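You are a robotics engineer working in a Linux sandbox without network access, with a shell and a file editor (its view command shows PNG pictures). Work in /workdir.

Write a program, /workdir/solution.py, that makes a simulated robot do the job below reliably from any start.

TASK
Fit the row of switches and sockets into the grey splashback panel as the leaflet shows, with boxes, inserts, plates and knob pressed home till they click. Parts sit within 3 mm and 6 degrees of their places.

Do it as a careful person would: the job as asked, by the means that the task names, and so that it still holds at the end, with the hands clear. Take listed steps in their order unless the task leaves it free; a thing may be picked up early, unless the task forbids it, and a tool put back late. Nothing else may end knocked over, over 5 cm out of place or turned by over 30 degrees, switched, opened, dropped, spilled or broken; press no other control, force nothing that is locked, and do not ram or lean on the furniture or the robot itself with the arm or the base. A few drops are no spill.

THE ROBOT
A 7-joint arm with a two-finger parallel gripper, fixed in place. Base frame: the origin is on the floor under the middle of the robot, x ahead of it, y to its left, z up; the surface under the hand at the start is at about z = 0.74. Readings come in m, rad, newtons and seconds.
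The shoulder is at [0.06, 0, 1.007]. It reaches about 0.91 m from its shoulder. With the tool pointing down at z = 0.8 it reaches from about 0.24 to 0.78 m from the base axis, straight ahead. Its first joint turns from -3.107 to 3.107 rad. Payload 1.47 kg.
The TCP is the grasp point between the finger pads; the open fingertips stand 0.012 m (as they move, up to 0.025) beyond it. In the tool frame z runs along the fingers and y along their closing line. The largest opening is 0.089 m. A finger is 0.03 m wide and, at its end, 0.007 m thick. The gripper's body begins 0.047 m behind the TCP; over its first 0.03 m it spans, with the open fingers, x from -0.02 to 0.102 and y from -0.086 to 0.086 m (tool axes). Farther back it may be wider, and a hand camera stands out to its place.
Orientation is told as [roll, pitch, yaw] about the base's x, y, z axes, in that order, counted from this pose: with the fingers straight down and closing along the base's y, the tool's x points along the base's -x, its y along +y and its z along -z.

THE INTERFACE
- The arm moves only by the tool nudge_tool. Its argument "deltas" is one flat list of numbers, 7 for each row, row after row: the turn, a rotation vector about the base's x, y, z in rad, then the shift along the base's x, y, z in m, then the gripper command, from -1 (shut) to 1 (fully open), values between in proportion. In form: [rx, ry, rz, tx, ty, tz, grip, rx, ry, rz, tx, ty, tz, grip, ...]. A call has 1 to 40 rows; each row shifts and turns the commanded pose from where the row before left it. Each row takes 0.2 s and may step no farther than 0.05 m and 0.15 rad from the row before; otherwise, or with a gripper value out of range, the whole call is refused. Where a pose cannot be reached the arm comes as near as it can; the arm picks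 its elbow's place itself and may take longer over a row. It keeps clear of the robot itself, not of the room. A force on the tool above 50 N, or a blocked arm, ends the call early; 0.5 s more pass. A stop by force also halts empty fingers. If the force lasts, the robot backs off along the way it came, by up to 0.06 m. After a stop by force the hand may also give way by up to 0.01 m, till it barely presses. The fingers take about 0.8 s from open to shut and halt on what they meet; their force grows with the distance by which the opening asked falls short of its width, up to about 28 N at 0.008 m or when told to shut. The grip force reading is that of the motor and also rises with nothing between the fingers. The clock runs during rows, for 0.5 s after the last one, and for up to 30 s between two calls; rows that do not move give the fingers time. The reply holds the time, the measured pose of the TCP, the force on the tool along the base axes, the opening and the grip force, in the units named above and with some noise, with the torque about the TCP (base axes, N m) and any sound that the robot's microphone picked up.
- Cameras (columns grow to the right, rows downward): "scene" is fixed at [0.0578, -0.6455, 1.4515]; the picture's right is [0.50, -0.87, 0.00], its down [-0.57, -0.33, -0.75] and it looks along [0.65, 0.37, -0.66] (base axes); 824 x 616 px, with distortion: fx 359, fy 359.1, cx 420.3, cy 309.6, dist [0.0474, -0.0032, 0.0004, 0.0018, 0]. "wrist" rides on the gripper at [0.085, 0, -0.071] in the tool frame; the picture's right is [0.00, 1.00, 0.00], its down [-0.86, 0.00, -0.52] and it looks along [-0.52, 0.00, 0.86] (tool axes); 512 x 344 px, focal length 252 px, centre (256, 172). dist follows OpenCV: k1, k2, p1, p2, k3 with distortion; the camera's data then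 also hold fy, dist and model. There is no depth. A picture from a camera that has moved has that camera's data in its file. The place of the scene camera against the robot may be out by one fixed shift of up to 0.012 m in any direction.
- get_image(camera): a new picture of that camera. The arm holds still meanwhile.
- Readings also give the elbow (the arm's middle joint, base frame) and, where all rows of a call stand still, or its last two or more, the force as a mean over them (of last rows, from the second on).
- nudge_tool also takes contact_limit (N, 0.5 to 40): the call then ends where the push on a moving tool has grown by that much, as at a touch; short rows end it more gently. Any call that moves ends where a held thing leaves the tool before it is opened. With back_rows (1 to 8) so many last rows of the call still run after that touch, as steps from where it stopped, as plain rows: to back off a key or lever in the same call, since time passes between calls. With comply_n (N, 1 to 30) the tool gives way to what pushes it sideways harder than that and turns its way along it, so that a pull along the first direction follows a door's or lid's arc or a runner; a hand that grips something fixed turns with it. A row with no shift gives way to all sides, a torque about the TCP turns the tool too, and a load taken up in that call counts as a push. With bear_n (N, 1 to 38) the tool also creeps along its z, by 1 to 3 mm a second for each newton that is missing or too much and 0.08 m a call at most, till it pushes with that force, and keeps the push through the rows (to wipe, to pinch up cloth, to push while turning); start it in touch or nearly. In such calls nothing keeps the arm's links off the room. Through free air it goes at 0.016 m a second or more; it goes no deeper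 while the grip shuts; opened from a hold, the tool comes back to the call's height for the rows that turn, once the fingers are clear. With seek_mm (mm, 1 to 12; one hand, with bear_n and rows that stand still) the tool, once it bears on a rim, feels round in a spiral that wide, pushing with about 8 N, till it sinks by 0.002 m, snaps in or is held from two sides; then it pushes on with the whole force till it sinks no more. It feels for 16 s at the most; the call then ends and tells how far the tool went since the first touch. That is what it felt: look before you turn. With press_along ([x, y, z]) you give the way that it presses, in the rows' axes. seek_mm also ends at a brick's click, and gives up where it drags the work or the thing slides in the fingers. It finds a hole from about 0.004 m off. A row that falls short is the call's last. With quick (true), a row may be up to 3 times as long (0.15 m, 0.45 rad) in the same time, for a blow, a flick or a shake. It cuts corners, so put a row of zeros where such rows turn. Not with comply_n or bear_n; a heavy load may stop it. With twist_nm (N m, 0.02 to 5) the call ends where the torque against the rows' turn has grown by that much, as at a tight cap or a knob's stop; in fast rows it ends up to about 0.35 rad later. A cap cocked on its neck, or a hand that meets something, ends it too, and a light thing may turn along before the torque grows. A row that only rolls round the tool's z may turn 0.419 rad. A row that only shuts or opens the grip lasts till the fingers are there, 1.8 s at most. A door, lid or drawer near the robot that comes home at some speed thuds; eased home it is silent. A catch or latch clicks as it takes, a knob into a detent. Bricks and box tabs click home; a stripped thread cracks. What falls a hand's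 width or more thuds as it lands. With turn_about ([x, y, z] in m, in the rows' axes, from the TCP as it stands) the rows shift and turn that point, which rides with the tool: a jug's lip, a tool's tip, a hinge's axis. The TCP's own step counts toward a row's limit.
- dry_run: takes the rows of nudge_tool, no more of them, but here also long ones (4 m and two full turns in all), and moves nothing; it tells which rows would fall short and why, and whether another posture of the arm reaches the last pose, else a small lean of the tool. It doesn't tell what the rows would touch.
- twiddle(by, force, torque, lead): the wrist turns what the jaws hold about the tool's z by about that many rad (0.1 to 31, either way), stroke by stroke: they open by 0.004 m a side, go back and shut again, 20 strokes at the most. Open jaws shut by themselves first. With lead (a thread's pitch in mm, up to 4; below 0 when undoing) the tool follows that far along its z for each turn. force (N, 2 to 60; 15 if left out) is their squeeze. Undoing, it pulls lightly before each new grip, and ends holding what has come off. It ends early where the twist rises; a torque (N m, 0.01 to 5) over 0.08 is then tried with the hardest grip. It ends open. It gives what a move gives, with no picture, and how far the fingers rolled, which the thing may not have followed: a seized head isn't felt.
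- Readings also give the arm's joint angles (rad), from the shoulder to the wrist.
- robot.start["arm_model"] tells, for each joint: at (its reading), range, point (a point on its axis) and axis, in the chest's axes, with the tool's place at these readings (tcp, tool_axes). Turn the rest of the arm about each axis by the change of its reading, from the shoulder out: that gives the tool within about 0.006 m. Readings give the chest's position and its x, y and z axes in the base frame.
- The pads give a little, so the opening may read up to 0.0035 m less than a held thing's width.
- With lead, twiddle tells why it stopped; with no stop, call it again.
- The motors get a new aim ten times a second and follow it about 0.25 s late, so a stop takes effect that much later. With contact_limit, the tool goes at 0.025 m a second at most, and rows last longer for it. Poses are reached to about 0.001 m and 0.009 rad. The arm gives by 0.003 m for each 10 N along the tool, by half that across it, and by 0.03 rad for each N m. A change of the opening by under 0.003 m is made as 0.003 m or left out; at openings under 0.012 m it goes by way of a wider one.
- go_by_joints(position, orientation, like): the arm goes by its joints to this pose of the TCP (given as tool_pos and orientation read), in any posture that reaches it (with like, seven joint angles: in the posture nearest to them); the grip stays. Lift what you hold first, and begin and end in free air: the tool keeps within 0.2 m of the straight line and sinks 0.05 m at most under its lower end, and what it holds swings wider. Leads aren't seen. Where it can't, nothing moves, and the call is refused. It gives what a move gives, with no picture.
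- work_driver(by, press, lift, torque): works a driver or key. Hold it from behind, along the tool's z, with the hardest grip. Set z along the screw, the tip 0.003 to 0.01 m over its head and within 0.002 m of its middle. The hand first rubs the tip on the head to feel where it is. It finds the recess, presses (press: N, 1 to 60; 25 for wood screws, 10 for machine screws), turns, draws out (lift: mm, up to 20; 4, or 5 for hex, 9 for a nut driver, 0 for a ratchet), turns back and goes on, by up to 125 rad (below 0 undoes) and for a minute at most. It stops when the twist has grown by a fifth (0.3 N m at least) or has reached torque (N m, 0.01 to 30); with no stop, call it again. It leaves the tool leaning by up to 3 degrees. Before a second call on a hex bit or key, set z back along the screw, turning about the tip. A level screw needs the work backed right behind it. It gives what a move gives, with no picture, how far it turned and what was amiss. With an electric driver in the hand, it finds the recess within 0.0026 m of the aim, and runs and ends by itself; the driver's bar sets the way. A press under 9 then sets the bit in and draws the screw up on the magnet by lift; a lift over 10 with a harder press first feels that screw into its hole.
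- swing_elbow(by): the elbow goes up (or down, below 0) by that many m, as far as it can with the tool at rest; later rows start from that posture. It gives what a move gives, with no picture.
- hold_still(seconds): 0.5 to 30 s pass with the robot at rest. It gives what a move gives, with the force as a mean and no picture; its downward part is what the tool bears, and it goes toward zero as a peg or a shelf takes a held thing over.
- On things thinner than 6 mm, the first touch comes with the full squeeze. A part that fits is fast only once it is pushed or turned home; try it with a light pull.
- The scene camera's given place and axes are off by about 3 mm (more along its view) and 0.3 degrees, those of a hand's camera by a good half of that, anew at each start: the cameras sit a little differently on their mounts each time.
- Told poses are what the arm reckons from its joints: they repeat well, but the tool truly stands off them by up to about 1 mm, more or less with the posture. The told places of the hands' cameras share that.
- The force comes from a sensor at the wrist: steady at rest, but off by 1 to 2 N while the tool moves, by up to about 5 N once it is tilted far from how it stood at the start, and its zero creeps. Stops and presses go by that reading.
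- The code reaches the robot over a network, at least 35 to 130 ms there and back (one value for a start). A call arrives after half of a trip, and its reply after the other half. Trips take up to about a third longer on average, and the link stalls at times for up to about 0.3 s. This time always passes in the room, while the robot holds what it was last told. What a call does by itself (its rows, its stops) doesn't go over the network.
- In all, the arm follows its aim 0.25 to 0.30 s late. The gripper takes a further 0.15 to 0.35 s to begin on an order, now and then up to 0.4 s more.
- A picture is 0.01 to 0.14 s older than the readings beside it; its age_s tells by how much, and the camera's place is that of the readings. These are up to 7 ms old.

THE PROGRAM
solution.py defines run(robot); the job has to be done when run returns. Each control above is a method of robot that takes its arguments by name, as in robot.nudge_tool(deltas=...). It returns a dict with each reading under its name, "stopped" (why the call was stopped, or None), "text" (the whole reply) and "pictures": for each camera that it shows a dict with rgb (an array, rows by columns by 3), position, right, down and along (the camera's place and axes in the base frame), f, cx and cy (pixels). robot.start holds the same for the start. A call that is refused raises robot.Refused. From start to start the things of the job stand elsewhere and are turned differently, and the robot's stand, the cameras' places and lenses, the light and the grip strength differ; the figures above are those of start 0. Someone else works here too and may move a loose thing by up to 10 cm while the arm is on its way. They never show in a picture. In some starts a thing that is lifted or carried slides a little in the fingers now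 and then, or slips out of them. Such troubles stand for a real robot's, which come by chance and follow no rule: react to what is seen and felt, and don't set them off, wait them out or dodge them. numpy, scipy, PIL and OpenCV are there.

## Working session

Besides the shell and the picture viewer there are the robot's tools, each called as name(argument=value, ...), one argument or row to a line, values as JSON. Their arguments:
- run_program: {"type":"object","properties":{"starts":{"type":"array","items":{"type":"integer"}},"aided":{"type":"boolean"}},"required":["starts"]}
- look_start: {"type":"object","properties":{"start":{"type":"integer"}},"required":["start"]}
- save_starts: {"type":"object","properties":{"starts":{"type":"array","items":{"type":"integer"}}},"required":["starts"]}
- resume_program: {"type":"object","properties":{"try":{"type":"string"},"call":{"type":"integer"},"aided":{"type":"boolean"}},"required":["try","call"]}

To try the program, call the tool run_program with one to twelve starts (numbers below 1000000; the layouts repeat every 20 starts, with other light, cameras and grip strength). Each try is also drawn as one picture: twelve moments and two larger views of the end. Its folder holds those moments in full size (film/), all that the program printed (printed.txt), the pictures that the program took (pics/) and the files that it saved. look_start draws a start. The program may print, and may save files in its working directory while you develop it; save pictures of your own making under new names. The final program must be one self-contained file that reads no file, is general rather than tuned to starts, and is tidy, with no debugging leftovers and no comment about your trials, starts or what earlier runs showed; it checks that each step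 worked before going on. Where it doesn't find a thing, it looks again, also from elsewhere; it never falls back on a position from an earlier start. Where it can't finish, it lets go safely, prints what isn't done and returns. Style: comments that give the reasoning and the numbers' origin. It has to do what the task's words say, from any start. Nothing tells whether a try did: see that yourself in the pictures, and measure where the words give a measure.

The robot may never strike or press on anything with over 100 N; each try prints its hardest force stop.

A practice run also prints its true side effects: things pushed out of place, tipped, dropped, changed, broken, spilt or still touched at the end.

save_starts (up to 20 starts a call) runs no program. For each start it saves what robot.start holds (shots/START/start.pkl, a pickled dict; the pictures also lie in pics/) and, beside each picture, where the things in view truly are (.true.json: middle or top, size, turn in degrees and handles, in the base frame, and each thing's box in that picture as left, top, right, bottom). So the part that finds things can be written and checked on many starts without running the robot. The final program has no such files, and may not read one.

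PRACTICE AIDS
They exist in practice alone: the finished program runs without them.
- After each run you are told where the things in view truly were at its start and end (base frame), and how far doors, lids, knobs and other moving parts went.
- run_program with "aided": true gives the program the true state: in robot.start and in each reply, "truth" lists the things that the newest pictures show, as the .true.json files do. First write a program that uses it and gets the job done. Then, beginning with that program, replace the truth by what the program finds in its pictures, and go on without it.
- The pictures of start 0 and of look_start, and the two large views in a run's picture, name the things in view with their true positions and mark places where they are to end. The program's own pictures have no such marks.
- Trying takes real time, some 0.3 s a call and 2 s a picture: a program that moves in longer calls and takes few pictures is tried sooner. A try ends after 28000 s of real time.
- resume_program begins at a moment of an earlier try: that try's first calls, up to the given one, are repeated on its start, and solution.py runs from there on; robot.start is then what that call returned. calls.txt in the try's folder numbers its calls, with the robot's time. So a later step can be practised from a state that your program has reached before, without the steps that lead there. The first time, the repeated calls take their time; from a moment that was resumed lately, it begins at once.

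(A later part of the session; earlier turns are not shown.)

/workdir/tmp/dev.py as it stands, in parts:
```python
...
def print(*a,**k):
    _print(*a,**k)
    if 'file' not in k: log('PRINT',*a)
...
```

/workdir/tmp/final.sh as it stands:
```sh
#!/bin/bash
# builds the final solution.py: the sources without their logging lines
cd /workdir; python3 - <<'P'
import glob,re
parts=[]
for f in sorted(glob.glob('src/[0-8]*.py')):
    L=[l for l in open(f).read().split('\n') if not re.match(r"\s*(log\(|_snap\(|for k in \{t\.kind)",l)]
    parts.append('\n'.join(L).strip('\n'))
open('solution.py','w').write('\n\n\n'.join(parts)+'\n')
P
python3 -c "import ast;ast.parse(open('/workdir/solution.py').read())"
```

run_program(
  starts=[350,351,352,353,354,355,356,357,358,359],
)

```text
start 350: the program ran to its end; ended at 954 s after 502 calls; force stops 0; side effects: none; picture: runs/110_start350/film.png
truly, at the start (base frame, m): cover frame middle [0.431, 0.12, 0.746], turned -48.0 degrees; flush box middle [0.335, 0.426, 0.758], turned 164.0 degrees; flush box middle [0.2, 0.41, 0.758], turned -132.0 degrees; flush box middle [0.247, 0.309, 0.758], turned -175.0 degrees; flush box middle [0.19, 0.554, 0.758], turned -70.0 degrees; red light switch insert middle [0.709, 0.039, 0.758], turned -123.0 degrees; blue dimmer insert middle [0.582, -0.05, 0.766], turned -78.0 degrees; black socket insert middle [0.864, -0.128, 0.758], turned -138.0 degrees; green aerial insert middle [0.738, -0.161, 0.758], turned 67.0 degrees; rocker plate middle [0.857, -0.012, 0.748], turned 124.0 degrees; dimmer plate middle [0.522, 0.398, 0.746], turned -120.0 degrees; socket plate middle [0.45, 0.295, 0.748], turned 73.0 degrees; aerial plate middle [0.412, 0.583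, 0.748], turned 158.0 degrees; dimmer knob middle [0.79, -0.047, 0.747], turned -175.0 degrees
truly, at the end (base frame, m): cover frame middle [0.487, 0.246, 0.803], turned -45.0 degrees; rocker plate middle [0.411, 0.321, 0.812], turned -45.0 degrees; dimmer plate middle [0.461, 0.271, 0.81], turned -135.0 degrees; socket plate middle [0.512, 0.221, 0.812], turned 135.0 degrees; aerial plate middle [0.562, 0.171, 0.812], turned 135.0 degrees; dimmer knob middle [0.461, 0.271, 0.824], turned -127.0 degrees; leaflet middle [0.745, 0.425, 0.873], turned -50.0 degrees
All parts are fitted.

start 351: the program ran to its end; ended at 949 s after 501 calls; force stops 0; side effects: none; picture: runs/110_start351/film.png
truly, at the start (base frame, m): cover frame middle [0.365, -0.028, 0.746], turned -86.0 degrees; flush box middle [0.34, 0.197, 0.758], turned 81.0 degrees; flush box middle [0.525, 0.3, 0.758], turned 37.0 degrees; flush box middle [0.644, 0.186, 0.758], turned -179.0 degrees; flush box middle [0.468, 0.473, 0.758], turned 16.0 degrees; red light switch insert middle [0.664, -0.018, 0.758], turned 92.0 degrees; blue dimmer insert middle [0.354, -0.289, 0.766], turned 56.0 degrees; black socket insert middle [0.696, -0.422, 0.758], turned 83.0 degrees; green aerial insert middle [0.374, -0.442, 0.758], turned 86.0 degrees; rocker plate middle [0.549, -0.236, 0.748], turned -11.0 degrees; dimmer plate middle [0.524, 0.06, 0.746], turned 8.0 degrees; socket plate middle [0.521, -0.34, 0.748], turned -74.0 degrees; aerial plate middle [0.661, 0.311, 0.748], turned -147.0 degrees; dimmer knob middle [0.595, -0.515, 0.747], turned 31.0 degrees
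truly, at the end (base frame, m): cover frame middle [0.518, -0.02, 0.803], turned -90.0 degrees; black socket insert middle [0.518, -0.055, 0.793], turned 90.0 degrees; rocker plate middle [0.518, 0.087, 0.812], turned -89.0 degrees; dimmer plate middle [0.518, 0.016, 0.81], turned -90.0 degrees; socket plate middle [0.518, -0.055, 0.812], turned -90.0 degrees; aerial plate middle [0.518, -0.126, 0.812], turned 90.0 degrees; dimmer knob middle [0.518, 0.016, 0.824], turned 74.0 degrees; leaflet middle [0.847, 0.007, 0.873], turned -83.0 degrees
the black insert has slipped out of the fingers
the dimmer plate has slipped out of the fingers
All parts are fitted.

start 352: the program ran to its end; ended at 695 s after 383 calls; force stops 0; side effects: none; picture: runs/110_start352/film.png
truly, at the start (base frame, m): cover frame middle [0.285, 0.247, 0.746], turned -38.0 degrees; flush box middle [0.111, 0.377, 0.758], turned -135.0 degrees; flush box middle [0.216, 0.526, 0.758], turned 107.0 degrees; flush box middle [0.332, 0.578, 0.758], turned 110.0 degrees; flush box middle [0.141, 0.657, 0.758], turned 44.0 degrees; red light switch insert middle [0.455, 0.085, 0.758], turned -170.0 degrees; blue dimmer insert middle [0.649, 0.052, 0.766], turned 18.0 degrees; black socket insert middle [0.633, 0.223, 0.758], turned -79.0 degrees; green aerial insert middle [0.734, 0.172, 0.758], turned 128.0 degrees; rocker plate middle [0.525, 0.181, 0.748], turned 45.0 degrees; dimmer plate middle [-0.074, 0.615, 0.746], turned -43.0 degrees; socket plate middle [0.524, 0.436, 0.748], turned 173.0 degrees; aerial plate middle [0.037, 0.526, 0.748], turned -156.0 degrees; dimmer knob middle [0.613, -0.049, 0.747], turned 97.0 degrees
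truly, at the end (base frame, m): cover frame middle [0.38, 0.352, 0.803], turned -45.0 degrees; rocker plate middle [0.305, 0.427, 0.812], turned -45.0 degrees; dimmer plate middle [0.355, 0.377, 0.81], turned -135.0 degrees; socket plate middle [0.406, 0.327, 0.812], turned 135.0 degrees; aerial plate middle [0.456, 0.277, 0.812], turned 135.0 degrees; dimmer knob middle [0.355, 0.377, 0.824], turned 146.0 degrees; leaflet middle [0.552, 0.646, 0.873], turned -47.0 degrees
All parts are fitted.

start 353: the program ran to its end; ended at 939 s after 493 calls; force stops 0; side effects: none; picture: runs/110_start353/film.png
truly, at the start (base frame, m): cover frame middle [0.383, -0.13, 0.746], turned -98.0 degrees; flush box middle [0.632, -0.026, 0.758], turned -3.0 degrees; flush box middle [0.364, 0.11, 0.758], turned -17.0 degrees; flush box middle [0.507, 0.099, 0.758], turned -102.0 degrees; flush box middle [0.498, 0.195, 0.758], turned 4.0 degrees; red light switch insert middle [0.474, -0.43, 0.758], turned -3.0 degrees; blue dimmer insert middle [0.622, -0.433, 0.766], turned 14.0 degrees; black socket insert middle [0.364, -0.491, 0.758], turned -94.0 degrees; green aerial insert middle [0.361, -0.668, 0.758], turned -25.0 degrees; rocker plate middle [0.457, -0.622, 0.748], turned -84.0 degrees; dimmer plate middle [0.627, -0.202, 0.746], turned -7.0 degrees; socket plate middle [0.52, -0.213, 0.748], turned 108.0 degrees; aerial plate middle [0.443, 0.315, 0.748], turned -38.0 degrees; dimmer knob middle [0.671, -0.531, 0.747], turned -117.0 degrees
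truly, at the end (base frame, m): cover frame middle [0.518, -0.17, 0.803], turned -90.0 degrees; rocker plate middle [0.518, -0.063, 0.812], turned -90.0 degrees; dimmer plate middle [0.518, -0.134, 0.81], turned 0.0 degrees; socket plate middle [0.518, -0.206, 0.812], turned 90.0 degrees; aerial plate middle [0.518, -0.276, 0.812], turned -90.0 degrees; dimmer knob middle [0.518, -0.134, 0.824], turned -73.0 degrees; leaflet middle [0.815, -0.094, 0.873], turned -93.0 degrees
All parts are fitted.

start 354: the program ran to its end; ended at 1043 s after 537 calls; force stops 0; side effects: none; picture: runs/110_start354/film.png
truly, at the start (base frame, m): cover frame middle [0.277, 0.251, 0.746], turned -54.0 degrees; flush box middle [0.251, 0.587, 0.758], turned -109.0 degrees; flush box middle [-0.019, 0.53, 0.758], turned -14.0 degrees; flush box middle [0.163, 0.451, 0.758], turned 97.0 degrees; flush box middle [0.106, 0.575, 0.758], turned 137.0 degrees; red light switch insert middle [0.771, 0.26, 0.758], turned -91.0 degrees; blue dimmer insert middle [0.648, 0.14, 0.766], turned -39.0 degrees; black socket insert middle [0.711, -0.113, 0.758], turned -1.0 degrees; green aerial insert middle [0.464, 0.099, 0.758], turned 122.0 degrees; rocker plate middle [0.451, 0.464, 0.748], turned -82.0 degrees; dimmer plate middle [0.302, 0.433, 0.746], turned 174.0 degrees; socket plate middle [0.644, 0.296, 0.748], turned -136.0 degrees; aerial plate middle [0.126, 0.703, 0.748], turned -29.0 degrees; dimmer knob middle [0.543, 0.034, 0.747], turned -169.0 degrees
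truly, at the end (base frame, m): cover frame middle [0.38, 0.353, 0.803], turned -45.0 degrees; rocker plate middle [0.305, 0.427, 0.812], turned -44.0 degrees; dimmer plate middle [0.355, 0.377, 0.81], turned -135.0 degrees; socket plate middle [0.406, 0.327, 0.812], turned -45.0 degrees; aerial plate middle [0.456, 0.277, 0.812], turned -45.0 degrees; dimmer knob middle [0.355, 0.377, 0.824], turned -127.0 degrees; leaflet middle [0.607, 0.585, 0.873], turned -36.0 degrees
the red insert has slipped out of the fingers
the black insert has slipped out of the fingers
the black insert has slipped out of the fingers
All parts are fitted.

start 355: the program ran to its end; ended at 804 s after 430 calls; force stops 0; side effects: none; picture: runs/110_start355/film.png
truly, at the start (base frame, m): cover frame middle [0.477, -0.07, 0.746], turned -94.0 degrees; flush box middle [0.519, 0.158, 0.758], turned -73.0 degrees; flush box middle [0.465, 0.272, 0.758], turned 108.0 degrees; flush box middle [0.728, 0.085, 0.758], turned 115.0 degrees; flush box middle [0.529, 0.433, 0.758], turned 23.0 degrees; red light switch insert middle [0.469, -0.565, 0.758], turned 29.0 degrees; blue dimmer insert middle [0.464, -0.299, 0.766], turned 90.0 degrees; black socket insert middle [0.586, -0.405, 0.758], turned -63.0 degrees; green aerial insert middle [0.479, -0.451, 0.758], turned -4.0 degrees; rocker plate middle [0.748, -0.036, 0.748], turned -8.0 degrees; dimmer plate middle [0.663, 0.254, 0.746], turned 46.0 degrees; socket plate middle [0.718, -0.273, 0.748], turned 149.0 degrees; aerial plate middle [0.733, 0.381, 0.748], turned 75.0 degrees; dimmer knob middle [0.785, -0.442, 0.747], turned -159.0 degrees
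truly, at the end (base frame, m): cover frame middle [0.618, -0.07, 0.803], turned -90.0 degrees; rocker plate middle [0.618, 0.037, 0.812], turned -89.0 degrees; dimmer plate middle [0.618, -0.035, 0.81], turned 0.0 degrees; socket plate middle [0.618, -0.106, 0.812], turned 90.0 degrees; aerial plate middle [0.618, -0.176, 0.812], turned 90.0 degrees; dimmer knob middle [0.618, -0.035, 0.824], turned -127.0 degrees; leaflet middle [0.913, -0.151, 0.873], turned -95.0 degrees
All parts are fitted.

start 356: the program ran to its end; ended at 896 s after 486 calls; force stops 0; side effects: none; picture: runs/110_start356/film.png
truly, at the start (base frame, m): cover frame middle [0.454, 0.041, 0.746], turned -90.0 degrees; flush box middle [0.424, 0.292, 0.758], turned 142.0 degrees; flush box middle [0.426, 0.444, 0.758], turned 173.0 degrees; flush box middle [0.701, -0.085, 0.758], turned -21.0 degrees; flush box middle [0.523, 0.43, 0.758], turned 12.0 degrees; red light switch insert middle [0.556, -0.262, 0.758], turned 91.0 degrees; blue dimmer insert middle [0.414, -0.235, 0.766], turned 75.0 degrees; black socket insert middle [0.531, -0.385, 0.758], turned -94.0 degrees; green aerial insert middle [0.43, -0.351, 0.758], turned 14.0 degrees; rocker plate middle [0.642, -0.447, 0.748], turned 28.0 degrees; dimmer plate middle [0.593, 0.287, 0.746], turned 171.0 degrees; socket plate middle [0.662, -0.327, 0.748], turned -14.0 degrees; aerial plate middle [0.705, 0.281, 0.748], turned 169.0 degrees; dimmer knob middle [0.548, -0.482, 0.747], turned 139.0 degrees
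truly, at the end (base frame, m): cover frame middle [0.568, -0.02, 0.803], turned -90.0 degrees; rocker plate middle [0.568, 0.087, 0.812], turned -90.0 degrees; dimmer plate middle [0.568, 0.016, 0.81], turned -180.0 degrees; socket plate middle [0.568, -0.055, 0.812], turned 90.0 degrees; aerial plate middle [0.568, -0.126, 0.812], turned 90.0 degrees; dimmer knob middle [0.568, 0.016, 0.824], turned -176.0 degrees; leaflet middle [0.899, -0.029, 0.873], turned -95.0 degrees
All parts are fitted.

start 357: the program ran to its end; ended at 1490 s after 853 calls; force stops 0; side effects: none; picture: runs/110_start357/film.png
truly, at the start (base frame, m): cover frame middle [0.385, 0.08, 0.746], turned -99.0 degrees; flush box middle [0.376, 0.313, 0.758], turned 152.0 degrees; flush box middle [0.392, 0.423, 0.758], turned -173.0 degrees; flush box middle [0.553, 0.341, 0.758], turned -69.0 degrees; flush box middle [0.536, 0.481, 0.758], turned -149.0 degrees; red light switch insert middle [0.529, -0.22, 0.758], turned 45.0 degrees; blue dimmer insert middle [0.392, -0.232, 0.766], turned -99.0 degrees; black socket insert middle [0.447, -0.47, 0.758], turned 3.0 degrees; green aerial insert middle [0.388, -0.358, 0.758], turned 98.0 degrees; rocker plate middle [0.648, -0.347, 0.748], turned 31.0 degrees; dimmer plate middle [0.692, 0.358, 0.746], turned -22.0 degrees; socket plate middle [0.653, 0.102, 0.748], turned -48.0 degrees; aerial plate middle [0.399, 0.521, 0.748], turned -148.0 degrees; dimmer knob middle [0.62, -0.161, 0.747], turned -142.0 degrees
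truly, at the end (base frame, m): cover frame middle [0.518, 0.08, 0.803], turned -90.0 degrees; rocker plate middle [0.518, 0.187, 0.812], turned -91.0 degrees; dimmer plate middle [0.518, 0.116, 0.81], turned -90.0 degrees; socket plate middle [0.518, 0.045, 0.812], turned -90.0 degrees; aerial plate middle [0.518, -0.026, 0.812], turned 90.0 degrees; dimmer knob middle [0.518, 0.116, 0.824], turned -125.0 degrees; leaflet middle [0.831, 0.033, 0.873], turned -85.0 degrees
the black insert has slipped out of the fingers
the fingers did not take the green insert as they should
the rocker plate does not go in
the rocker plate has slipped out of the fingers
the rocker plate has slipped out of the fingers
the rocker plate does not go in
the dimmer plate has slipped out of the fingers
the aerial plate has slipped out of the fingers
All parts are fitted.

start 358: the program ran to its end; ended at 1006 s after 516 calls; force stops 0; side effects: none; picture: runs/110_start358/film.png
truly, at the start (base frame, m): cover frame middle [0.468, -0.005, 0.746], turned 91.0 degrees; flush box middle [0.611, 0.307, 0.758], turned 40.0 degrees; flush box middle [0.471, 0.479, 0.758], turned -177.0 degrees; flush box middle [0.753, 0.243, 0.758], turned -81.0 degrees; flush box middle [0.441, 0.212, 0.758], turned -179.0 degrees; red light switch insert middle [0.693, -0.438, 0.758], turned 43.0 degrees; blue dimmer insert middle [0.522, -0.419, 0.766], turned 86.0 degrees; black socket insert middle [0.662, -0.554, 0.758], turned 150.0 degrees; green aerial insert middle [0.498, -0.307, 0.758], turned -38.0 degrees; rocker plate middle [0.505, -0.555, 0.748], turned -118.0 degrees; dimmer plate middle [0.609, -0.07, 0.746], turned -10.0 degrees; socket plate middle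 [0.714, -0.244, 0.748], turned 140.0 degrees; aerial plate middle [0.719, -0.049, 0.748], turned 1.0 degrees; dimmer knob middle [0.467, -0.201, 0.747], turned 101.0 degrees
truly, at the end (base frame, m): cover frame middle [0.618, -0.02, 0.803], turned 90.0 degrees; rocker plate middle [0.618, 0.087, 0.812], turned -90.0 degrees; dimmer plate middle [0.618, 0.016, 0.81], turned 90.0 degrees; socket plate middle [0.618, -0.055, 0.812], turned 90.0 degrees; aerial plate middle [0.618, -0.126, 0.812], turned -90.0 degrees; dimmer knob middle [0.618, 0.016, 0.824], turned 126.0 degrees; leaflet middle [0.889, -0.074, 0.873], turned -92.0 degrees
All parts are fitted.

start 359: the program ran to its end; ended at 737 s after 401 calls; force stops 0; side effects: none; picture: runs/110_start359/film.png
truly, at the start (base frame, m): cover frame middle [0.2, 0.319, 0.746], turned -42.0 degrees; flush box middle [0.022, 0.526, 0.758], turned -52.0 degrees; flush box middle [-0.112, 0.552, 0.758], turned 177.0 degrees; flush box middle [0.319, 0.613, 0.758], turned -54.0 degrees; flush box middle [0.022, 0.673, 0.758], turned -123.0 degrees; red light switch insert middle [0.641, 0.284, 0.758], turned -5.0 degrees; blue dimmer insert middle [0.446, 0.493, 0.766], turned 49.0 degrees; black socket insert middle [0.602, -0.035, 0.758], turned -54.0 degrees; green aerial insert middle [0.387, 0.193, 0.758], turned 166.0 degrees; rocker plate middle [0.675, 0.115, 0.748], turned 31.0 degrees; dimmer plate middle [0.122, 0.62, 0.746], turned 169.0 degrees; socket plate middle [0.518, 0.057, 0.748], turned -141.0 degrees; aerial plate middle [0.238, 0.734, 0.748], turned 32.0 degrees; dimmer knob middle [0.538, 0.431, 0.747], turned -47.0 degrees
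truly, at the end (base frame, m): cover frame middle [0.31, 0.423, 0.803], turned -45.0 degrees; rocker plate middle [0.234, 0.498, 0.812], turned -45.0 degrees; dimmer plate middle [0.285, 0.448, 0.81], turned 135.0 degrees; socket plate middle [0.335, 0.398, 0.812], turned -45.0 degrees; aerial plate middle [0.385, 0.348, 0.812], turned -45.0 degrees; dimmer knob middle [0.285, 0.448, 0.824], turned -16.0 degrees; leaflet middle [0.503, 0.685, 0.873], turned -45.0 degrees
All parts are fitted.
```

View /workdir/runs/110_start357/film.png

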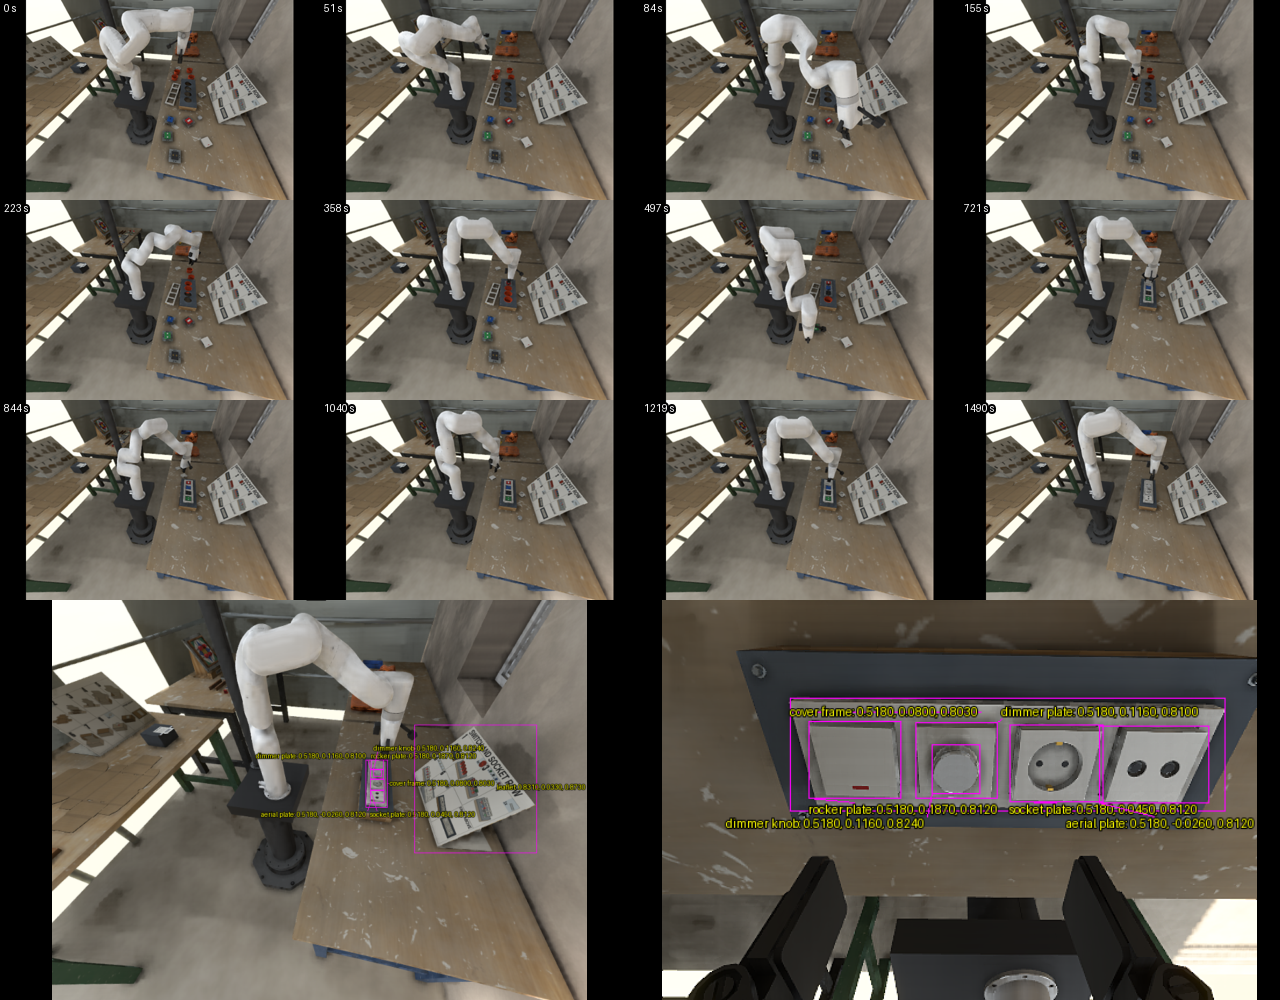

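```bash
cd /workdir && cat tmp/mk.sh; cat tmp/L; ls runs/110_start357/pics | wc -l; cat runs/110_start357/printed.txt; cmp solution.py runs/110_start357/solution.py && echo same; grep -n "log(" src/60_fit.py | cut -c1-220
```

```text
#!/bin/bash
# usage: mk.sh [-r RUN CALL] [experiment.py ...] -> solution.py = library + harness (+ experiment)
cd /workdir
cat src/[0-8]*.py tmp/dev.py > solution.py
if [ "$1" = "-r" ]; then echo "_RESUME=('$2',$3)" >> solution.py; shift 3; fi
if [ $# -gt 0 ]; then cat "$@" >> solution.py; fi
python3 -c "import ast;ast.parse(open('/workdir/solution.py').read())"
#!/bin/bash
# usage: L [run] [grep] -> log of a run (default: last)
d=$(ls -d /workdir/runs/${1:-}* | tail -1); grep -E "${2:-.}" $d/log.txt | cut -c1-${3:-220}
228
the black insert has slipped out of the fingers
the fingers did not take the green insert as they should
the rocker plate does not go in
the rocker plate has slipped out of the fingers
the rocker plate has slipped out of the fingers
the rocker plate does not go in
the dimmer plate has slipped out of the fingers
the aerial plate has slipped out of the fingers
All parts are fitted.
same
39:        log('  match', best.match, enough - 0.15)
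78:                log('   try', n, (goal.local(self.held.moved(arm.p, arm.R).p) + fit.seat * UP) * 1e3, turn_between(R, arm.R)[2] * 1e3)
92:            log('  touch', (arm.tip_height - pad[2]) * 1e3)
115:        log('  proud', proud * 1e3, arm.clicks, wanted)
```

```bash
cd /workdir && cp solution.py tmp/final_v1.py && cat tmp/dev.py | head -120 && tmp/mk.sh && wc -l solution.py
```

```text
# ------------------------------------------------------------------ dev harness
import pickle,time,traceback,functools
np.set_printoptions(precision=1,suppress=True,linewidth=200)
_L=open('log.txt','w'); _D={'n':0,'calls':0,'truth':None,'job':None,'t':0}
def _f(x):
    if isinstance(x,(float,np.floating)): return '%.4f'%x
    return str(x)
def log(*a): print('[%d|%.0f]'%(_D['calls'],_D['t']),*map(_f,a),file=_L,flush=True)
_print=print
def print(*a,**k):
    _print(*a,**k)
    if 'file' not in k: log('PRINT',*a)
class _Robot:
    def __init__(s,r): s._r=r; s.start=r.start; s.Refused=r.Refused
    def __getattr__(s,name):
        f=getattr(s._r,name)
        def g(**k):
            r=f(**k); _D['calls']+=1; _D['t']=r.get('t',_D['t'])
            if 'truth' in r: _D['truth']=r['truth']
            st=r.get('stopped')
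            if st and 'changed by as much' not in st: log('STOPPED',name,st[:230])
            if r.get('heard') and r['heard']!='snap': log('heard',r['heard'])
            if 'short' in r['text'] and not st: log('TEXT',r['text'].split('chest axes')[-1].split('\n',1)[-1][:400].replace('\n',' / '))
            if name=='get_image':
                j=_D['job']; _D['n']+=1; a=j.arm; who=[f.name for f in traceback.extract_stack()[:-1] if f.name not in('look','w','look_down')][-1]
                pickle.dump(dict(pic=r['pictures'][k['camera']],truth=r.get('truth'),reply={k:v for k,v in a.reply.items() if k not in('truth','pictures')},tag=who,mount=j.mount,gains=j.gains,panel=j.panel and (j.panel.p,j.panel.R),held=j.held and (j.held.kind.name,j.held.p,j.held.R),fitted=[(t.kind.name,t.p) for t in j.fitted]),open('d_%03d_%s.pkl'%(_D['n'],who),'wb'))
            return r
        return g
def _true(thing):
    key=thing.kind.face_up.name.split(); T=[t for t in _D['truth'] or [] if key[0] in t['name'] and key[-1] in t['name']]
    if not T: return None
    return min(T,key=lambda t:np.linalg.norm(t['centre']-thing.p))
def _err(thing):
    t=_true(thing)
    if t is None: return 'no truth'
    e=np.array(t['centre'])-thing.world([0,0,thing.kind.height/2])
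    return 'true-est %s yaw %.1f tilt %s'%(_D['job'].panel.R.T@e*1e3,0 if thing.kind.round else np.degrees(wrap(np.radians(t['yaw'])-thing.yaw,2*np.pi/thing.kind.ways)),t['tilt'])
def _after(cls,name,fn):
    f=getattr(cls,name)
    def w(self,*a,**k):
        t0=time.time(); before=self.held if hasattr(self,'held') else None
        try: r=f(self,*a,**k)
        except Trouble as e: log('TROUBLE in',name,e); raise
        fn(self,r,a,before,time.time()-t0); return r
    setattr(cls,name,w)
def _mp(s,r,a,b,dt):
    log('panel',s.panel.p*1e3,'yaw',s.panel.yaw,'mount',s.mount*1e3,'gains',np.round(s.gains,3)*100,'%.0fs'%dt)
_after(Fitter,'measure_panel',_mp)
def _sv(s,r,a,b,dt):
    log('survey %.0fs'%dt,[(t.kind.name[:5],round(float(t.score),2)) for t in s.loose])
_after(Fitter,'survey',_sv)
def _ap(s,r,a,b,dt):
    if not r: log('approach',a[0].kind.name,'NOT THERE'); return
    t,g=r; c=to_polar(g.p,g.R)
    log('approach #%d'%_D['n'],t.kind.name,'score %.2f'%t.score,_err(t),'r %.2f lean %.2f twist %.2f'%(c[1],np.hypot(c[3],c[4]),c[5]),'open %.0f'%(g.opening*1e3),'upright' if g.upright else 'RELOCATE','%.1fs'%dt)
_after(Fitter,'approach',_ap)
_after(Fitter,'grip',lambda s,r,a,b,dt:log('  grip %.1f'%(s.arm.opening*1e3),'F',s.arm.force,'q',np.array(s.arm.reply['joint angles'])))
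def _mh(s,r,a,b,dt):
    t=s.held.moved(s.arm.p,s.arm.R)
    log('  held #%d'%_D['n'],r,'shift',(s.held.p-b.p)*1e3,'turn',turn_between(b.R,s.held.R)*1e3,_err(t),'open %.1f'%(s.arm.opening*1e3))
_after(Fitter,'measure_held',_mh)
def _li(s,r,a,b,dt):
    t=(s.held or b).moved(s.arm.p,s.arm.R); log('  lower',r,a[0].local(t.p)*1e3,'F',s.arm.force)
_after(Fitter,'lower_in',_li)
_after(Fitter,'press_home',lambda s,r,a,b,dt:log('  pressed',a[0].kind.name,_err(a[0])))
_after(Fitter,'set_down',lambda s,r,a,b,dt:log('  set down at',s.panel.local(r)*1e3,'polar',to_polar(s.arm.p,s.arm.R),'q',np.array(s.arm.reply['joint angles']),'F',s.arm.force))
import io,os
_KINDS={k.name:k for k in [BOX,FRAME,KNOB,PANEL,LEAFLET,*INSERTS,*PLATES,*FACE_DOWN.values()]}
def _pack(x):
    if isinstance(x,Thing): return ('THING',x.kind.name,{k:_pack(v) for k,v in x.__dict__.items() if k!='kind'})
    if isinstance(x,list): return [_pack(y) for y in x]
    if isinstance(x,dict): return {k.name:v for k,v in x.items()}
    return x
def _unpack(x):
    if isinstance(x,tuple) and len(x)==3 and isinstance(x[0],str) and x[0]=='THING':
        t=Thing(_KINDS[x[1]],np.zeros(3),np.eye(3)); t.__dict__.update({k:_unpack(v) for k,v in x[2].items()}); return t
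    if isinstance(x,list): return [_unpack(y) for y in x]
    if isinstance(x,dict): return {_KINDS[k]:v for k,v in x.items()}
    return x
def _snap(s,why):
    n=_D['calls']; pickle.dump(({k:_pack(v) for k,v in s.__dict__.items() if k not in('robot','arm')},s.arm.aim,s.arm.grip,s.arm.clicks),open('s_%04d.pkl'%n,'wb')); log('SNAP',n,why)
def _before(cls,name,fn):
    f=getattr(cls,name)
    def w(self,*a,**k): fn(self,a); return f(self,*a,**k)
    setattr(cls,name,w)
_before(Fitter,'fit_part',lambda s,a:_snap(s,'fit_part '+a[0].kind.name))
_RESUME=None
def _st(*a): pass
_init=Fitter.__init__
def _i(s,robot):
    _D['job']=s; _init(s,robot)
    if _RESUME:
        import glob
        st,s.arm.aim,s.arm.grip,*c=pickle.load(open(glob.glob('/workdir/runs/%s*/s_%04d.pkl'%_RESUME)[0],'rb')); s.arm.clicks=c[0] if c else sum(f[1]!='cover frame' for f in st['fitted'])
        s.__dict__.update({k:_unpack(v) for k,v in st.items()}); _D['calls']=_RESUME[1]
Fitter.__init__=_i
_run=run
def run(robot):
    t0=time.time()
    try: _run(_Robot(robot))
    except Exception: log(traceback.format_exc()); raise
    j=_D['job']; bad=[]
    if j.panel: j.look_down(azimuth(j.panel.p),radius(j.panel.p))
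    if _D['truth']:
        L=[t for t in _D['truth'] if t['name']=='leaflet']
        if L and j.leaflet: log('leaflet est-true',j.panel.R.T@(j.leaflet.p-L[0]['centre'])*1e3,'yaw',np.degrees(wrap(j.leaflet.yaw-np.radians(L[0]['yaw']),np.pi)))
        for step in [STEPS[8:]]:
            for kind,x in step:
                g=Thing(kind,j.panel.world([x,0,kind.fit.seat]),j.panel.R); t=_true(g); log('final',kind.name,_err(g),t and t['foot_top_z'])
                if t is None or np.linalg.norm(t['centre']-g.world([0,0,kind.height/2]))>0.0026 or t['tilt']>1 or (not kind.round and abs(wrap(np.radians(t['yaw'])-g.yaw,2*np.pi/kind.ways))>.05): bad.append(kind.name)
    log('RESULT','fitted',len(j.fitted),'clicks',j.arm.clicks,'bad',bad,'real %.0fs'%(time.time()-t0))

_do_job=Fitter.do_job
def _dj(s):
    if s.panel is None: return _do_job(s)
    for kind,x in STEPS[len(s.fitted):]: s.persist(s.fit_part,Thing(kind,s.panel.world([x,0.0,kind.fit.seat]),s.panel.R))
Fitter.do_job=_dj
1960 solution.py
```

run_program(
  starts=[357],
)

```text
start 357: the program ran to its end; ended at 738 s after 400 calls; force stops 0; side effects: none; picture: runs/111_start357/film.png
truly, at the start (base frame, m): cover frame middle [0.385, 0.08, 0.746], turned -99.0 degrees; flush box middle [0.376, 0.313, 0.758], turned 152.0 degrees; flush box middle [0.392, 0.423, 0.758], turned -173.0 degrees; flush box middle [0.553, 0.341, 0.758], turned -69.0 degrees; flush box middle [0.536, 0.481, 0.758], turned -149.0 degrees; red light switch insert middle [0.529, -0.22, 0.758], turned 45.0 degrees; blue dimmer insert middle [0.392, -0.232, 0.766], turned -99.0 degrees; black socket insert middle [0.447, -0.47, 0.758], turned 3.0 degrees; green aerial insert middle [0.388, -0.358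, 0.758], turned 98.0 degrees; rocker plate middle [0.648, -0.347, 0.748], turned 31.0 degrees; dimmer plate middle [0.692, 0.358, 0.746], turned -22.0 degrees; socket plate middle [0.653, 0.102, 0.748], turned -48.0 degrees; aerial plate middle [0.399, 0.521, 0.748], turned -148.0 degrees; dimmer knob middle [0.62, -0.161, 0.747], turned -142.0 degrees
truly, at the end (base frame, m): cover frame middle [0.518, 0.08, 0.803], turned -90.0 degrees; blue dimmer insert middle [0.518, 0.116, 0.801], turned -90.0 degrees; rocker plate middle [0.518, 0.187, 0.812], turned -90.0 degrees; dimmer plate middle [0.518, 0.116, 0.81], turned -90.0 degrees; socket plate middle [0.518, 0.045, 0.812], turned -90.0 degrees; aerial plate middle [0.518, -0.026, 0.812], turned 90.0 degrees; dimmer knob middle [0.518, 0.116, 0.824], turned -125.0 degrees; leaflet middle [0.831, 0.033, 0.873], turned -85.0 degrees
the fingers did not take the green insert as they should
All parts are fitted.
```

```bash
cd /workdir && tmp/final.sh && cmp solution.py tmp/final_v1.py && echo "final restored"; ls runs/110_start357/pics | grep png | tr '\n' ' '; echo; awk '$2>690 && $2<1300' runs/110_start357/calls.txt | grep -v nudge_tool | tr '\n' ';'; echo; tmp/L 111 "rocker|held|try|lower|proud|touch|match|panel|RESULT" 200 | sed -n '1p;/cover frame/,$p' | head -60
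```

```text
final restored
000_scene.png 000_wrist.png 005_wrist.png 007_wrist.png 010_wrist.png 012_wrist.png 015_wrist.png 017_wrist.png 020_wrist.png 029_wrist.png 032_wrist.png 035_wrist.png 038_wrist.png 041_wrist.png 044_wrist.png 047_wrist.png 050_wrist.png 053_wrist.png 056_wrist.png 059_wrist.png 062_wrist.png 064_wrist.png 067_wrist.png 069_wrist.png 071_wrist.png 074_wrist.png 076_wrist.png 078_wrist.png 081_wrist.png 083_wrist.png 107_wrist.png 129_wrist.png 152_wrist.png 154_wrist.png 157_wrist.png 159_wrist.png 185_wrist.png 192_wrist.png 214_wrist.png 221_wrist.png 239_wrist.png 250_wrist.png 252_wrist.png 254_wrist.png 257_wrist.png 259_wrist.png 265_wrist.png 286_wrist.png 296_wrist.png 298_wrist.png 304_wrist.png 324_wrist.png 331_wrist.png 354_wrist.png 362_wrist.png 392_wrist.png 421_wrist.png 455_wrist.png 457_wrist.png 459_wrist.png 461_wrist.png 463_wrist.png 481_wrist.png 484_wrist.png 486_wrist.png 488_wrist.png 490_wrist.png 508_wrist.png 510_wrist.png 514_wrist.png 516_wrist.png 518_wrist.png 520_wrist.png 526_wrist.png 556_wrist.png 582_wrist.png 588_wrist.png 590_wrist.png 592_wrist.png 594_wrist.png 596_wrist.png 614_wrist.png 616_wrist.png 618_wrist.png 620_wrist.png 622_wrist.png 624_wrist.png 631_wrist.png 657_wrist.png 687_wrist.png 720_wrist.png 726_wrist.png 755_wrist.png 766_wrist.png 768_wrist.png 770_wrist.png 772_wrist.png 778_wrist.png 797_wrist.png 803_wrist.png 821_wrist.png 827_wrist.png 834_wrist.png 836_wrist.png 838_wrist.png 840_wrist.png 842_wrist.png 859_wrist.png 861_wrist.png 863_wrist.png 865_wrist.png 872_wrist.png 891_wrist.png 897_wrist.png 
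373 695.9 s get_image;406 743.7 s get_image;408 746.0 s get_image;410 748.4 s get_image;412 755.7 s get_image;414 757.6 s get_image;431 798.0 s get_image;433 800.4 s get_image;435 802.7 s get_image;437 809.7 s get_image;439 811.6 s get_image;456 851.1 s get_image;458 853.5 s get_image;460 857.3 s go_by_joints;462 859.6 s get_image;464 866.5 s get_image;466 868.6 s get_image;468 873.4 s get_image;474 886.5 s get_image;503 926.1 s get_image;528 960.4 s get_image;534 969.9 s get_image;536 972.2 s get_image;538 974.5 s get_image;540 981.8 s get_image;542 983.5 s get_image;559 1022.9 s get_image;561 1025.2 s get_image;563 1027.6 s get_image;565 1034.5 s get_image;567 1036.2 s get_image;569 1038.6 s get_image;575 1049.5 s get_image;601 1085.4 s get_image;630 1123.2 s get_image;662 1169.3 s get_image;668 1180.7 s get_image;696 1229.0 s get_image;707 1249.8 s get_image;709 1252.0 s get_image;711 1254.2 s get_image;713 1258.4 s get_image;719 1271.0 s get_image;737 1295.3 s get_image;
[20|34] panel [517.7  80.4 740.1] yaw -1.5699 mount [ 1.5 -2.  -2.2  1.2  3.   1.3] gains [ 99.9 100.  101.4] 22s
```

```bash
cd /workdir && python3 - <<'P'
import glob,re
d='runs/110_start357'
calls=[l.split() for l in open(d+'/calls.txt') if 'get_image' in l]
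pics=sorted(glob.glob(d+'/pics/*_wrist.png'))[1:]
print(len(calls),len(pics))
print([(c[0],c[1],p.split('/')[-1][:3]) for c,p in zip(calls,pics) if 560<float(c[1])<1260])
from PIL import Image,ImageDraw
names=['354','362','392','421','526','556','582','631','657','687','720','726']
im=Image.new('RGB',(512*3,344*4))
for i,n in enumerate(names):
    p=Image.open(f'{d}/pics/{n}_wrist.png').convert('RGB'); ImageDraw.Draw(p).text((4,4),n,fill=(255,255,0)); im.paste(p,(512*(i%3),344*(i//3)))
im.save('tmp/pp.png')
P
tmp/L 111 "." 200 | sed -n '/fit_part cover/,/fit_part dimmer/p'
```

```text
112 112
[('309', '600.9', '354'), ('316', '618.2', '362'), ('345', '657.6', '392'), ('373', '695.9', '421'), ('406', '743.7', '455'), ('408', '746.0', '457'), ('410', '748.4', '459'), ('412', '755.7', '461'), ('414', '757.6', '463'), ('431', '798.0', '481'), ('433', '800.4', '484'), ('435', '802.7', '486'), ('437', '809.7', '488'), ('439', '811.6', '490'), ('456', '851.1', '508'), ('458', '853.5', '510'), ('462', '859.6', '514'), ('464', '866.5', '516'), ('466', '868.6', '518'), ('468', '873.4', '520'), ('474', '886.5', '526'), ('503', '926.1', '556'), ('528', '960.4', '582'), ('534', '969.9', '588'), ('536', '972.2', '590'), ('538', '974.5', '592'), ('540', '981.8', '594'), ('542', '983.5', '596'), ('559', '1022.9', '614'), ('561', '1025.2', '616'), ('563', '1027.6', '618'), ('565', '1034.5', '620'), ('567', '1036.2', '622'), ('569', '1038.6', '624'), ('575', '1049.5', '631'), ('601', '1085.4', '657'), ('630', '1123.2', '687'), ('662', '1169.3', '720'), ('668', '1180.7', '726'), ('696', '1229.0', '755'), ('707', '1249.8', '766'), ('709', '1252.0', '768'), ('711', '1254.2', '770'), ('713', '1258.4', '772')]
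[242|479] SNAP 242 fit_part cover frame
[245|483] approach #42 cover frame score 0.99 no truth r 0.33 lean 0.00 twist -0.39 open 31 upright 6.2s
[249|494]   grip 15.1 F [ 0.4 -1.2 -0.5] q [ 0.9 -0.  -0.6  2.7 -0.   0.4  0.4]
[251|495]   match 0.8500 0.8500
[251|495]   held #43 None shift [ 0.4  0.1 -0.3] turn [ -0.3 -10.6   5. ] no truth open 15.1
[254|501]    try 1 [ 0.5 -0.3 65.6] -2.2976
[254|501]   lower True [ 0.5 -0.3  8.6] F [ 0.2 -1.  -0.8]
[259|509]   touch 0.2000
[262|514]   touch 0.2000
[263|515] SNAP 263 fit_part rocker plate
[266|520] approach #44 rocker plate score 1.00 no truth r 0.68 lean 0.00 twist 1.07 open 71 upright 3.1s
[270|528]   grip 54.4 F [ 0.3 -1.  -0.2] q [-0.3  1.  -0.5  1.1  0.5  1.1 -1.3]
[273|537]   match 0.7692 0.7692
[273|537]   held #45 None shift [ 0.5  0.1 -0.1] turn [ 0.9 -7.9  1.9] no truth open 54.4
[276|543]    try 1 [-0.1  0.3 66.1] 1.4523
[276|543]   lower True [-0.1  0.3  2.1] F [-0.1 -1.1 -0.4]
[282|551]   touch 1.4001
[283|552]     bear 22.0000 0.8183 [-3.6 -2.1 23.9]
[284|554]     bear 30.0000 0.8176 [-7.1 -2.  32.8]
[285|555]   proud -0.2985 9 9
[286|556]   pressed rocker plate no truth
[286|556] SNAP 286 fit_part dimmer plate
```

View /workdir/tmp/pp.png

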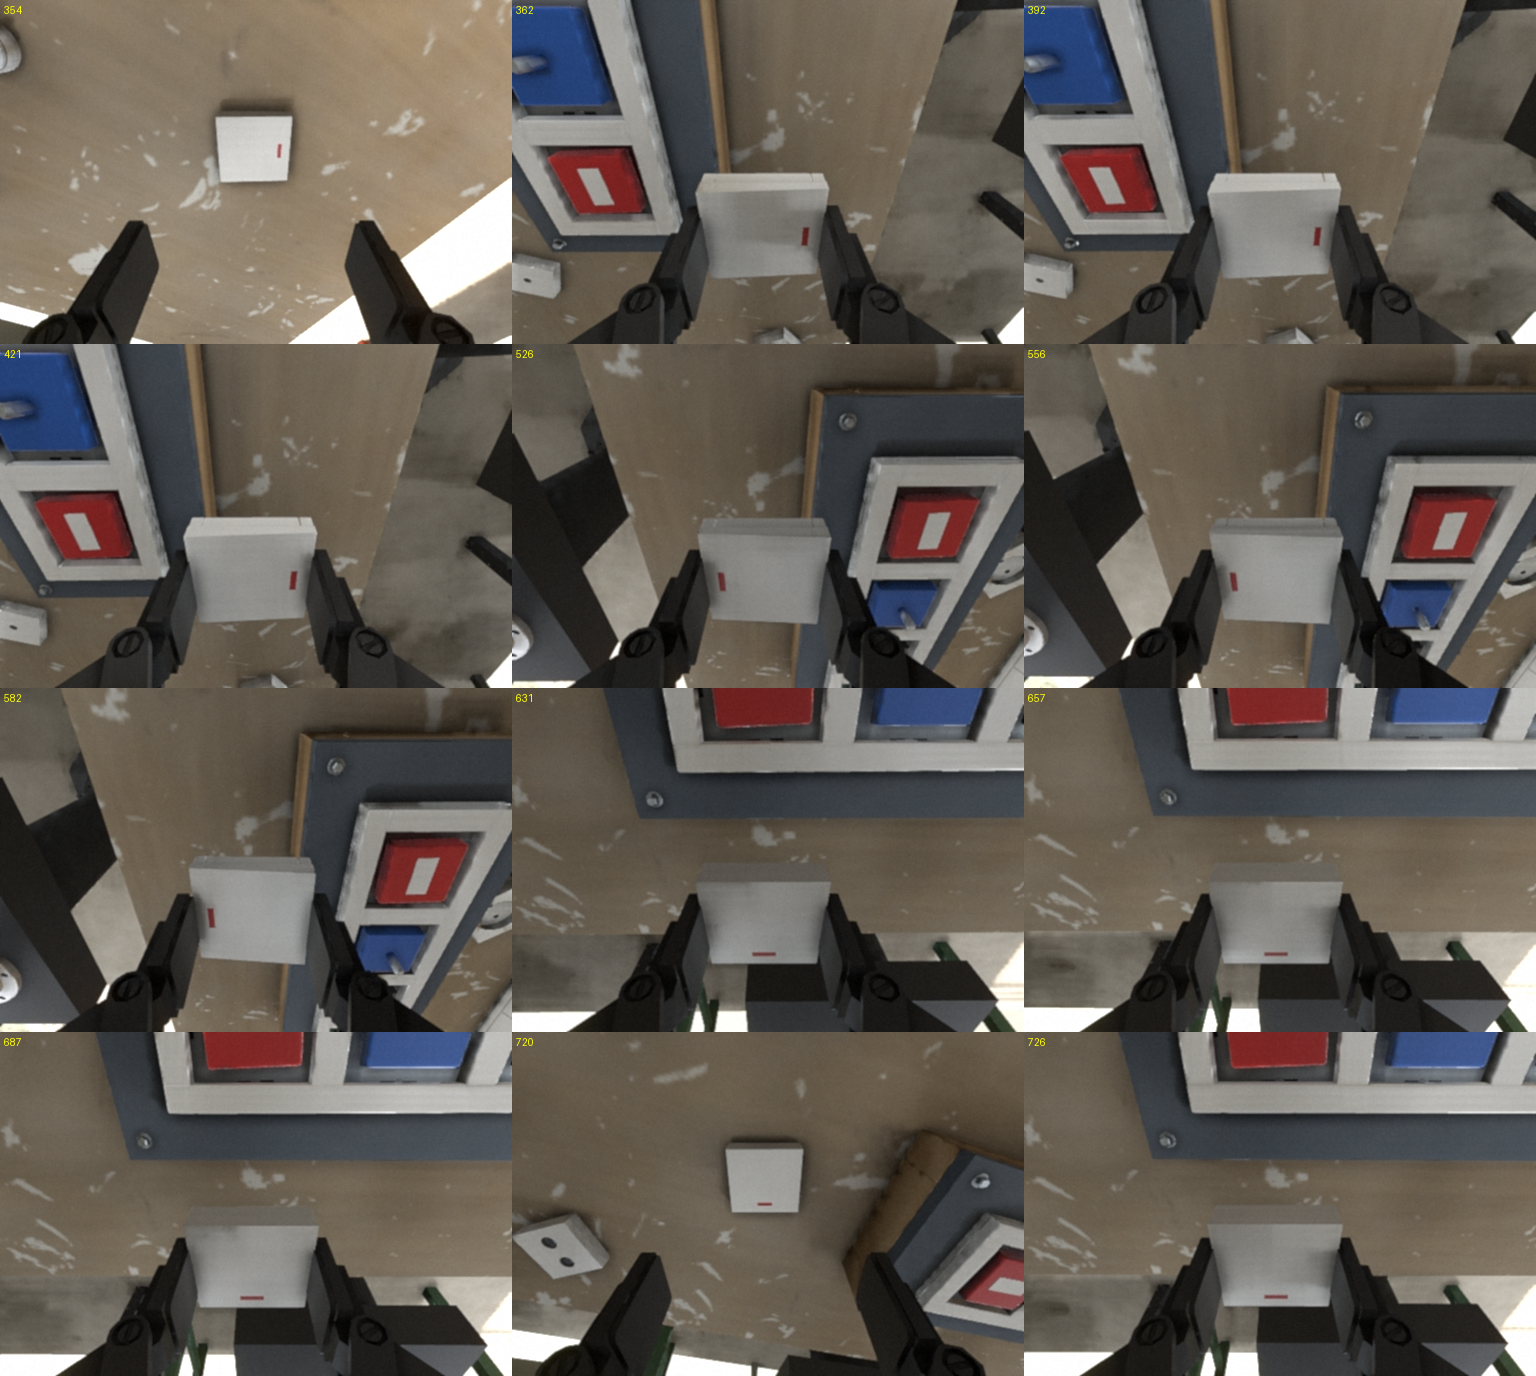

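```bash
cd /workdir && cat > solution.py <<'P'
def run(robot):
    r = robot.get_image(camera="wrist")
    for t in r["truth"]:
        print({k: v for k, v in t.items() if k in ("name", "centre", "yaw", "tilt", "foot_top_z")})
P
grep -n get_image runs/110_start357/calls.txt | awk -F'[: ]' '$3>300 && $3<620' | tr '\n' ';'; echo; tmp/L 111 "." 200 | sed -n '/fit_part red/,/fit_part cover/p'
```

```text
152:152 319.9 s get_image;158:158 335.3 s get_image;178:178 364.7 s get_image;184:184 379.5 s get_image;201:201 408.8 s get_image;211:211 431.4 s get_image;213:213 433.7 s get_image;215:215 436.0 s get_image;217:217 447.7 s get_image;219:219 449.4 s get_image;225:225 460.4 s get_image;245:245 489.7 s get_image;254:254 503.7 s get_image;256:256 506.2 s get_image;262:262 519.0 s get_image;281:281 545.4 s get_image;287:287 558.0 s get_image;309:309 600.9 s get_image;316:316 618.2 s get_image;
[134|288] SNAP 134 fit_part red insert
[137|292] approach #32 red insert score 0.97 no truth r 0.52 lean 0.00 twist -0.35 open 58 upright 3.9s
[141|302]   grip 42.0 F [ 0.  -0.7 -0.3] q [ 0.3  0.6 -0.8  2.   0.5  0.8 -0. ]
[143|309]   match 0.6667 0.6667
[143|309]   held #33 None shift [-0.4  0.3  0.3] turn [1.3 2.9 0.5] no truth open 42.0
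[149|317]    try 1 [ 0.5 -0.3 49.1] 0.1705
[150|319]    try 1 [ 0.  -0.2 36.4] 0.1705
[150|319]   lower True [ 0.  -0.2  1.4] F [ 0.2 -0.6 -1.1]
[156|328]   touch 1.0998
[157|329]     bear 22.0000 0.8121 [-3.4 -1.9 23.8]
[158|330]     bear 30.0000 0.8108 [-6.2 -3.2 32.8]
[159|332]   proud -0.4995 5 5
[160|333]   pressed red insert no truth
[160|333] SNAP 160 fit_part blue insert
[163|338] approach #34 blue insert score 0.97 no truth r 0.40 lean 0.00 twist 0.45 open 58 upright 5.6s
[167|348]   grip 42.0 F [ 0.4 -0.7 -0.4] q [ 0.4  0.2 -1.   2.5  0.3  0.6 -0.7]
[169|354]   match 0.6486 0.6486
[169|354]   held #35 None shift [-0.7  0.   0.2] turn [1.5 0.3 0.7] no truth open 42.0
[172|360]    try 1 [-0.1 -0.2 48.6] 7.0315
[173|362]    try 1 [-0.1 -0.4 36.8] 7.0315
[173|362]   lower True [-0.1 -0.4  1.8] F [ 0.6 -0.9 -1.6]
[179|369]   touch 1.2777
[180|371]     bear 22.0000 0.8122 [-5.4 -2.7 24.1]
[181|372]     bear 30.0000 0.8113 [-7.4 -3.6 31.6]
[182|373]   proud -0.0278 6 6
[183|374]   pressed blue insert no truth
[183|374] SNAP 183 fit_part black insert
[186|382] approach #36 black insert score 0.96 no truth r 0.61 lean 0.00 twist -0.64 open 58 upright 5.2s
[190|390]   grip 42.0 F [ 0.3 -0.9 -1. ] q [-0.3  0.9 -0.8  1.6  0.7  1.   0.2]
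[192|398]   match 0.7432 0.7432
[192|398]   held #37 None shift [-0.7  0.3 -0.1] turn [ 1.5 -2.6  2.3] no truth open 42.0
[198|408]    try 1 [ 1.2 -0.5 48.4] 3.3674
[199|409]    try 1 [ 0.5 -0.5 37. ] 3.3674
[199|409]   lower True [ 0.5 -0.5  2. ] F [ 0.4 -0.6 -1.5]
[205|417]   touch 1.0999
[206|418]     bear 22.0000 0.8120 [-6.4 -2.7 25.7]
[207|420]     bear 30.0000 0.8111 [-9.7 -2.9 33.2]
[208|421]   proud -0.2001 7 7
[209|422]   pressed black insert no truth
[209|422] SNAP 209 fit_part green insert
[212|427] approach #38 green insert score 1.00 no truth r 0.49 lean 0.00 twist 0.97 open 58 upright 5.5s
[218|439] TROUBLE in grip the fingers did not take the green insert as they should
[218|439] PRINT the fingers did not take the green insert as they should
[218|439] SNAP 218 fit_part green insert
[223|445] approach #40 green insert score 1.00 no truth r 0.55 lean 0.00 twist 0.90 open 58 upright 6.4s
[227|453]   grip 42.0 F [ 0.3 -1.3 -0.4] q [-0.1  0.7 -0.7  1.9  0.6  0.8 -1.3]
[229|459]   match 0.8514 0.8514
[229|459]   held #41 None shift [-1.1  0.2 -0.3] turn [-0.4 -0.1  2.8] no truth open 42.0
[232|465]    try 1 [ 0.4 -0.  48.7] 2.9335
[233|467]    try 1 [ 0.1 -0.6 37. ] 2.9288
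[233|467]   lower True [ 0.1 -0.6  2. ] F [-0.9 -1.  -1.3]
[239|475]   touch 1.1005
[240|477]     bear 22.0000 0.8112 [-7.2  1.2 22.7]
[241|478]   proud -0.0993 8 8
[242|479]   pressed green insert no truth
[242|479] SNAP 242 fit_part cover frame
```

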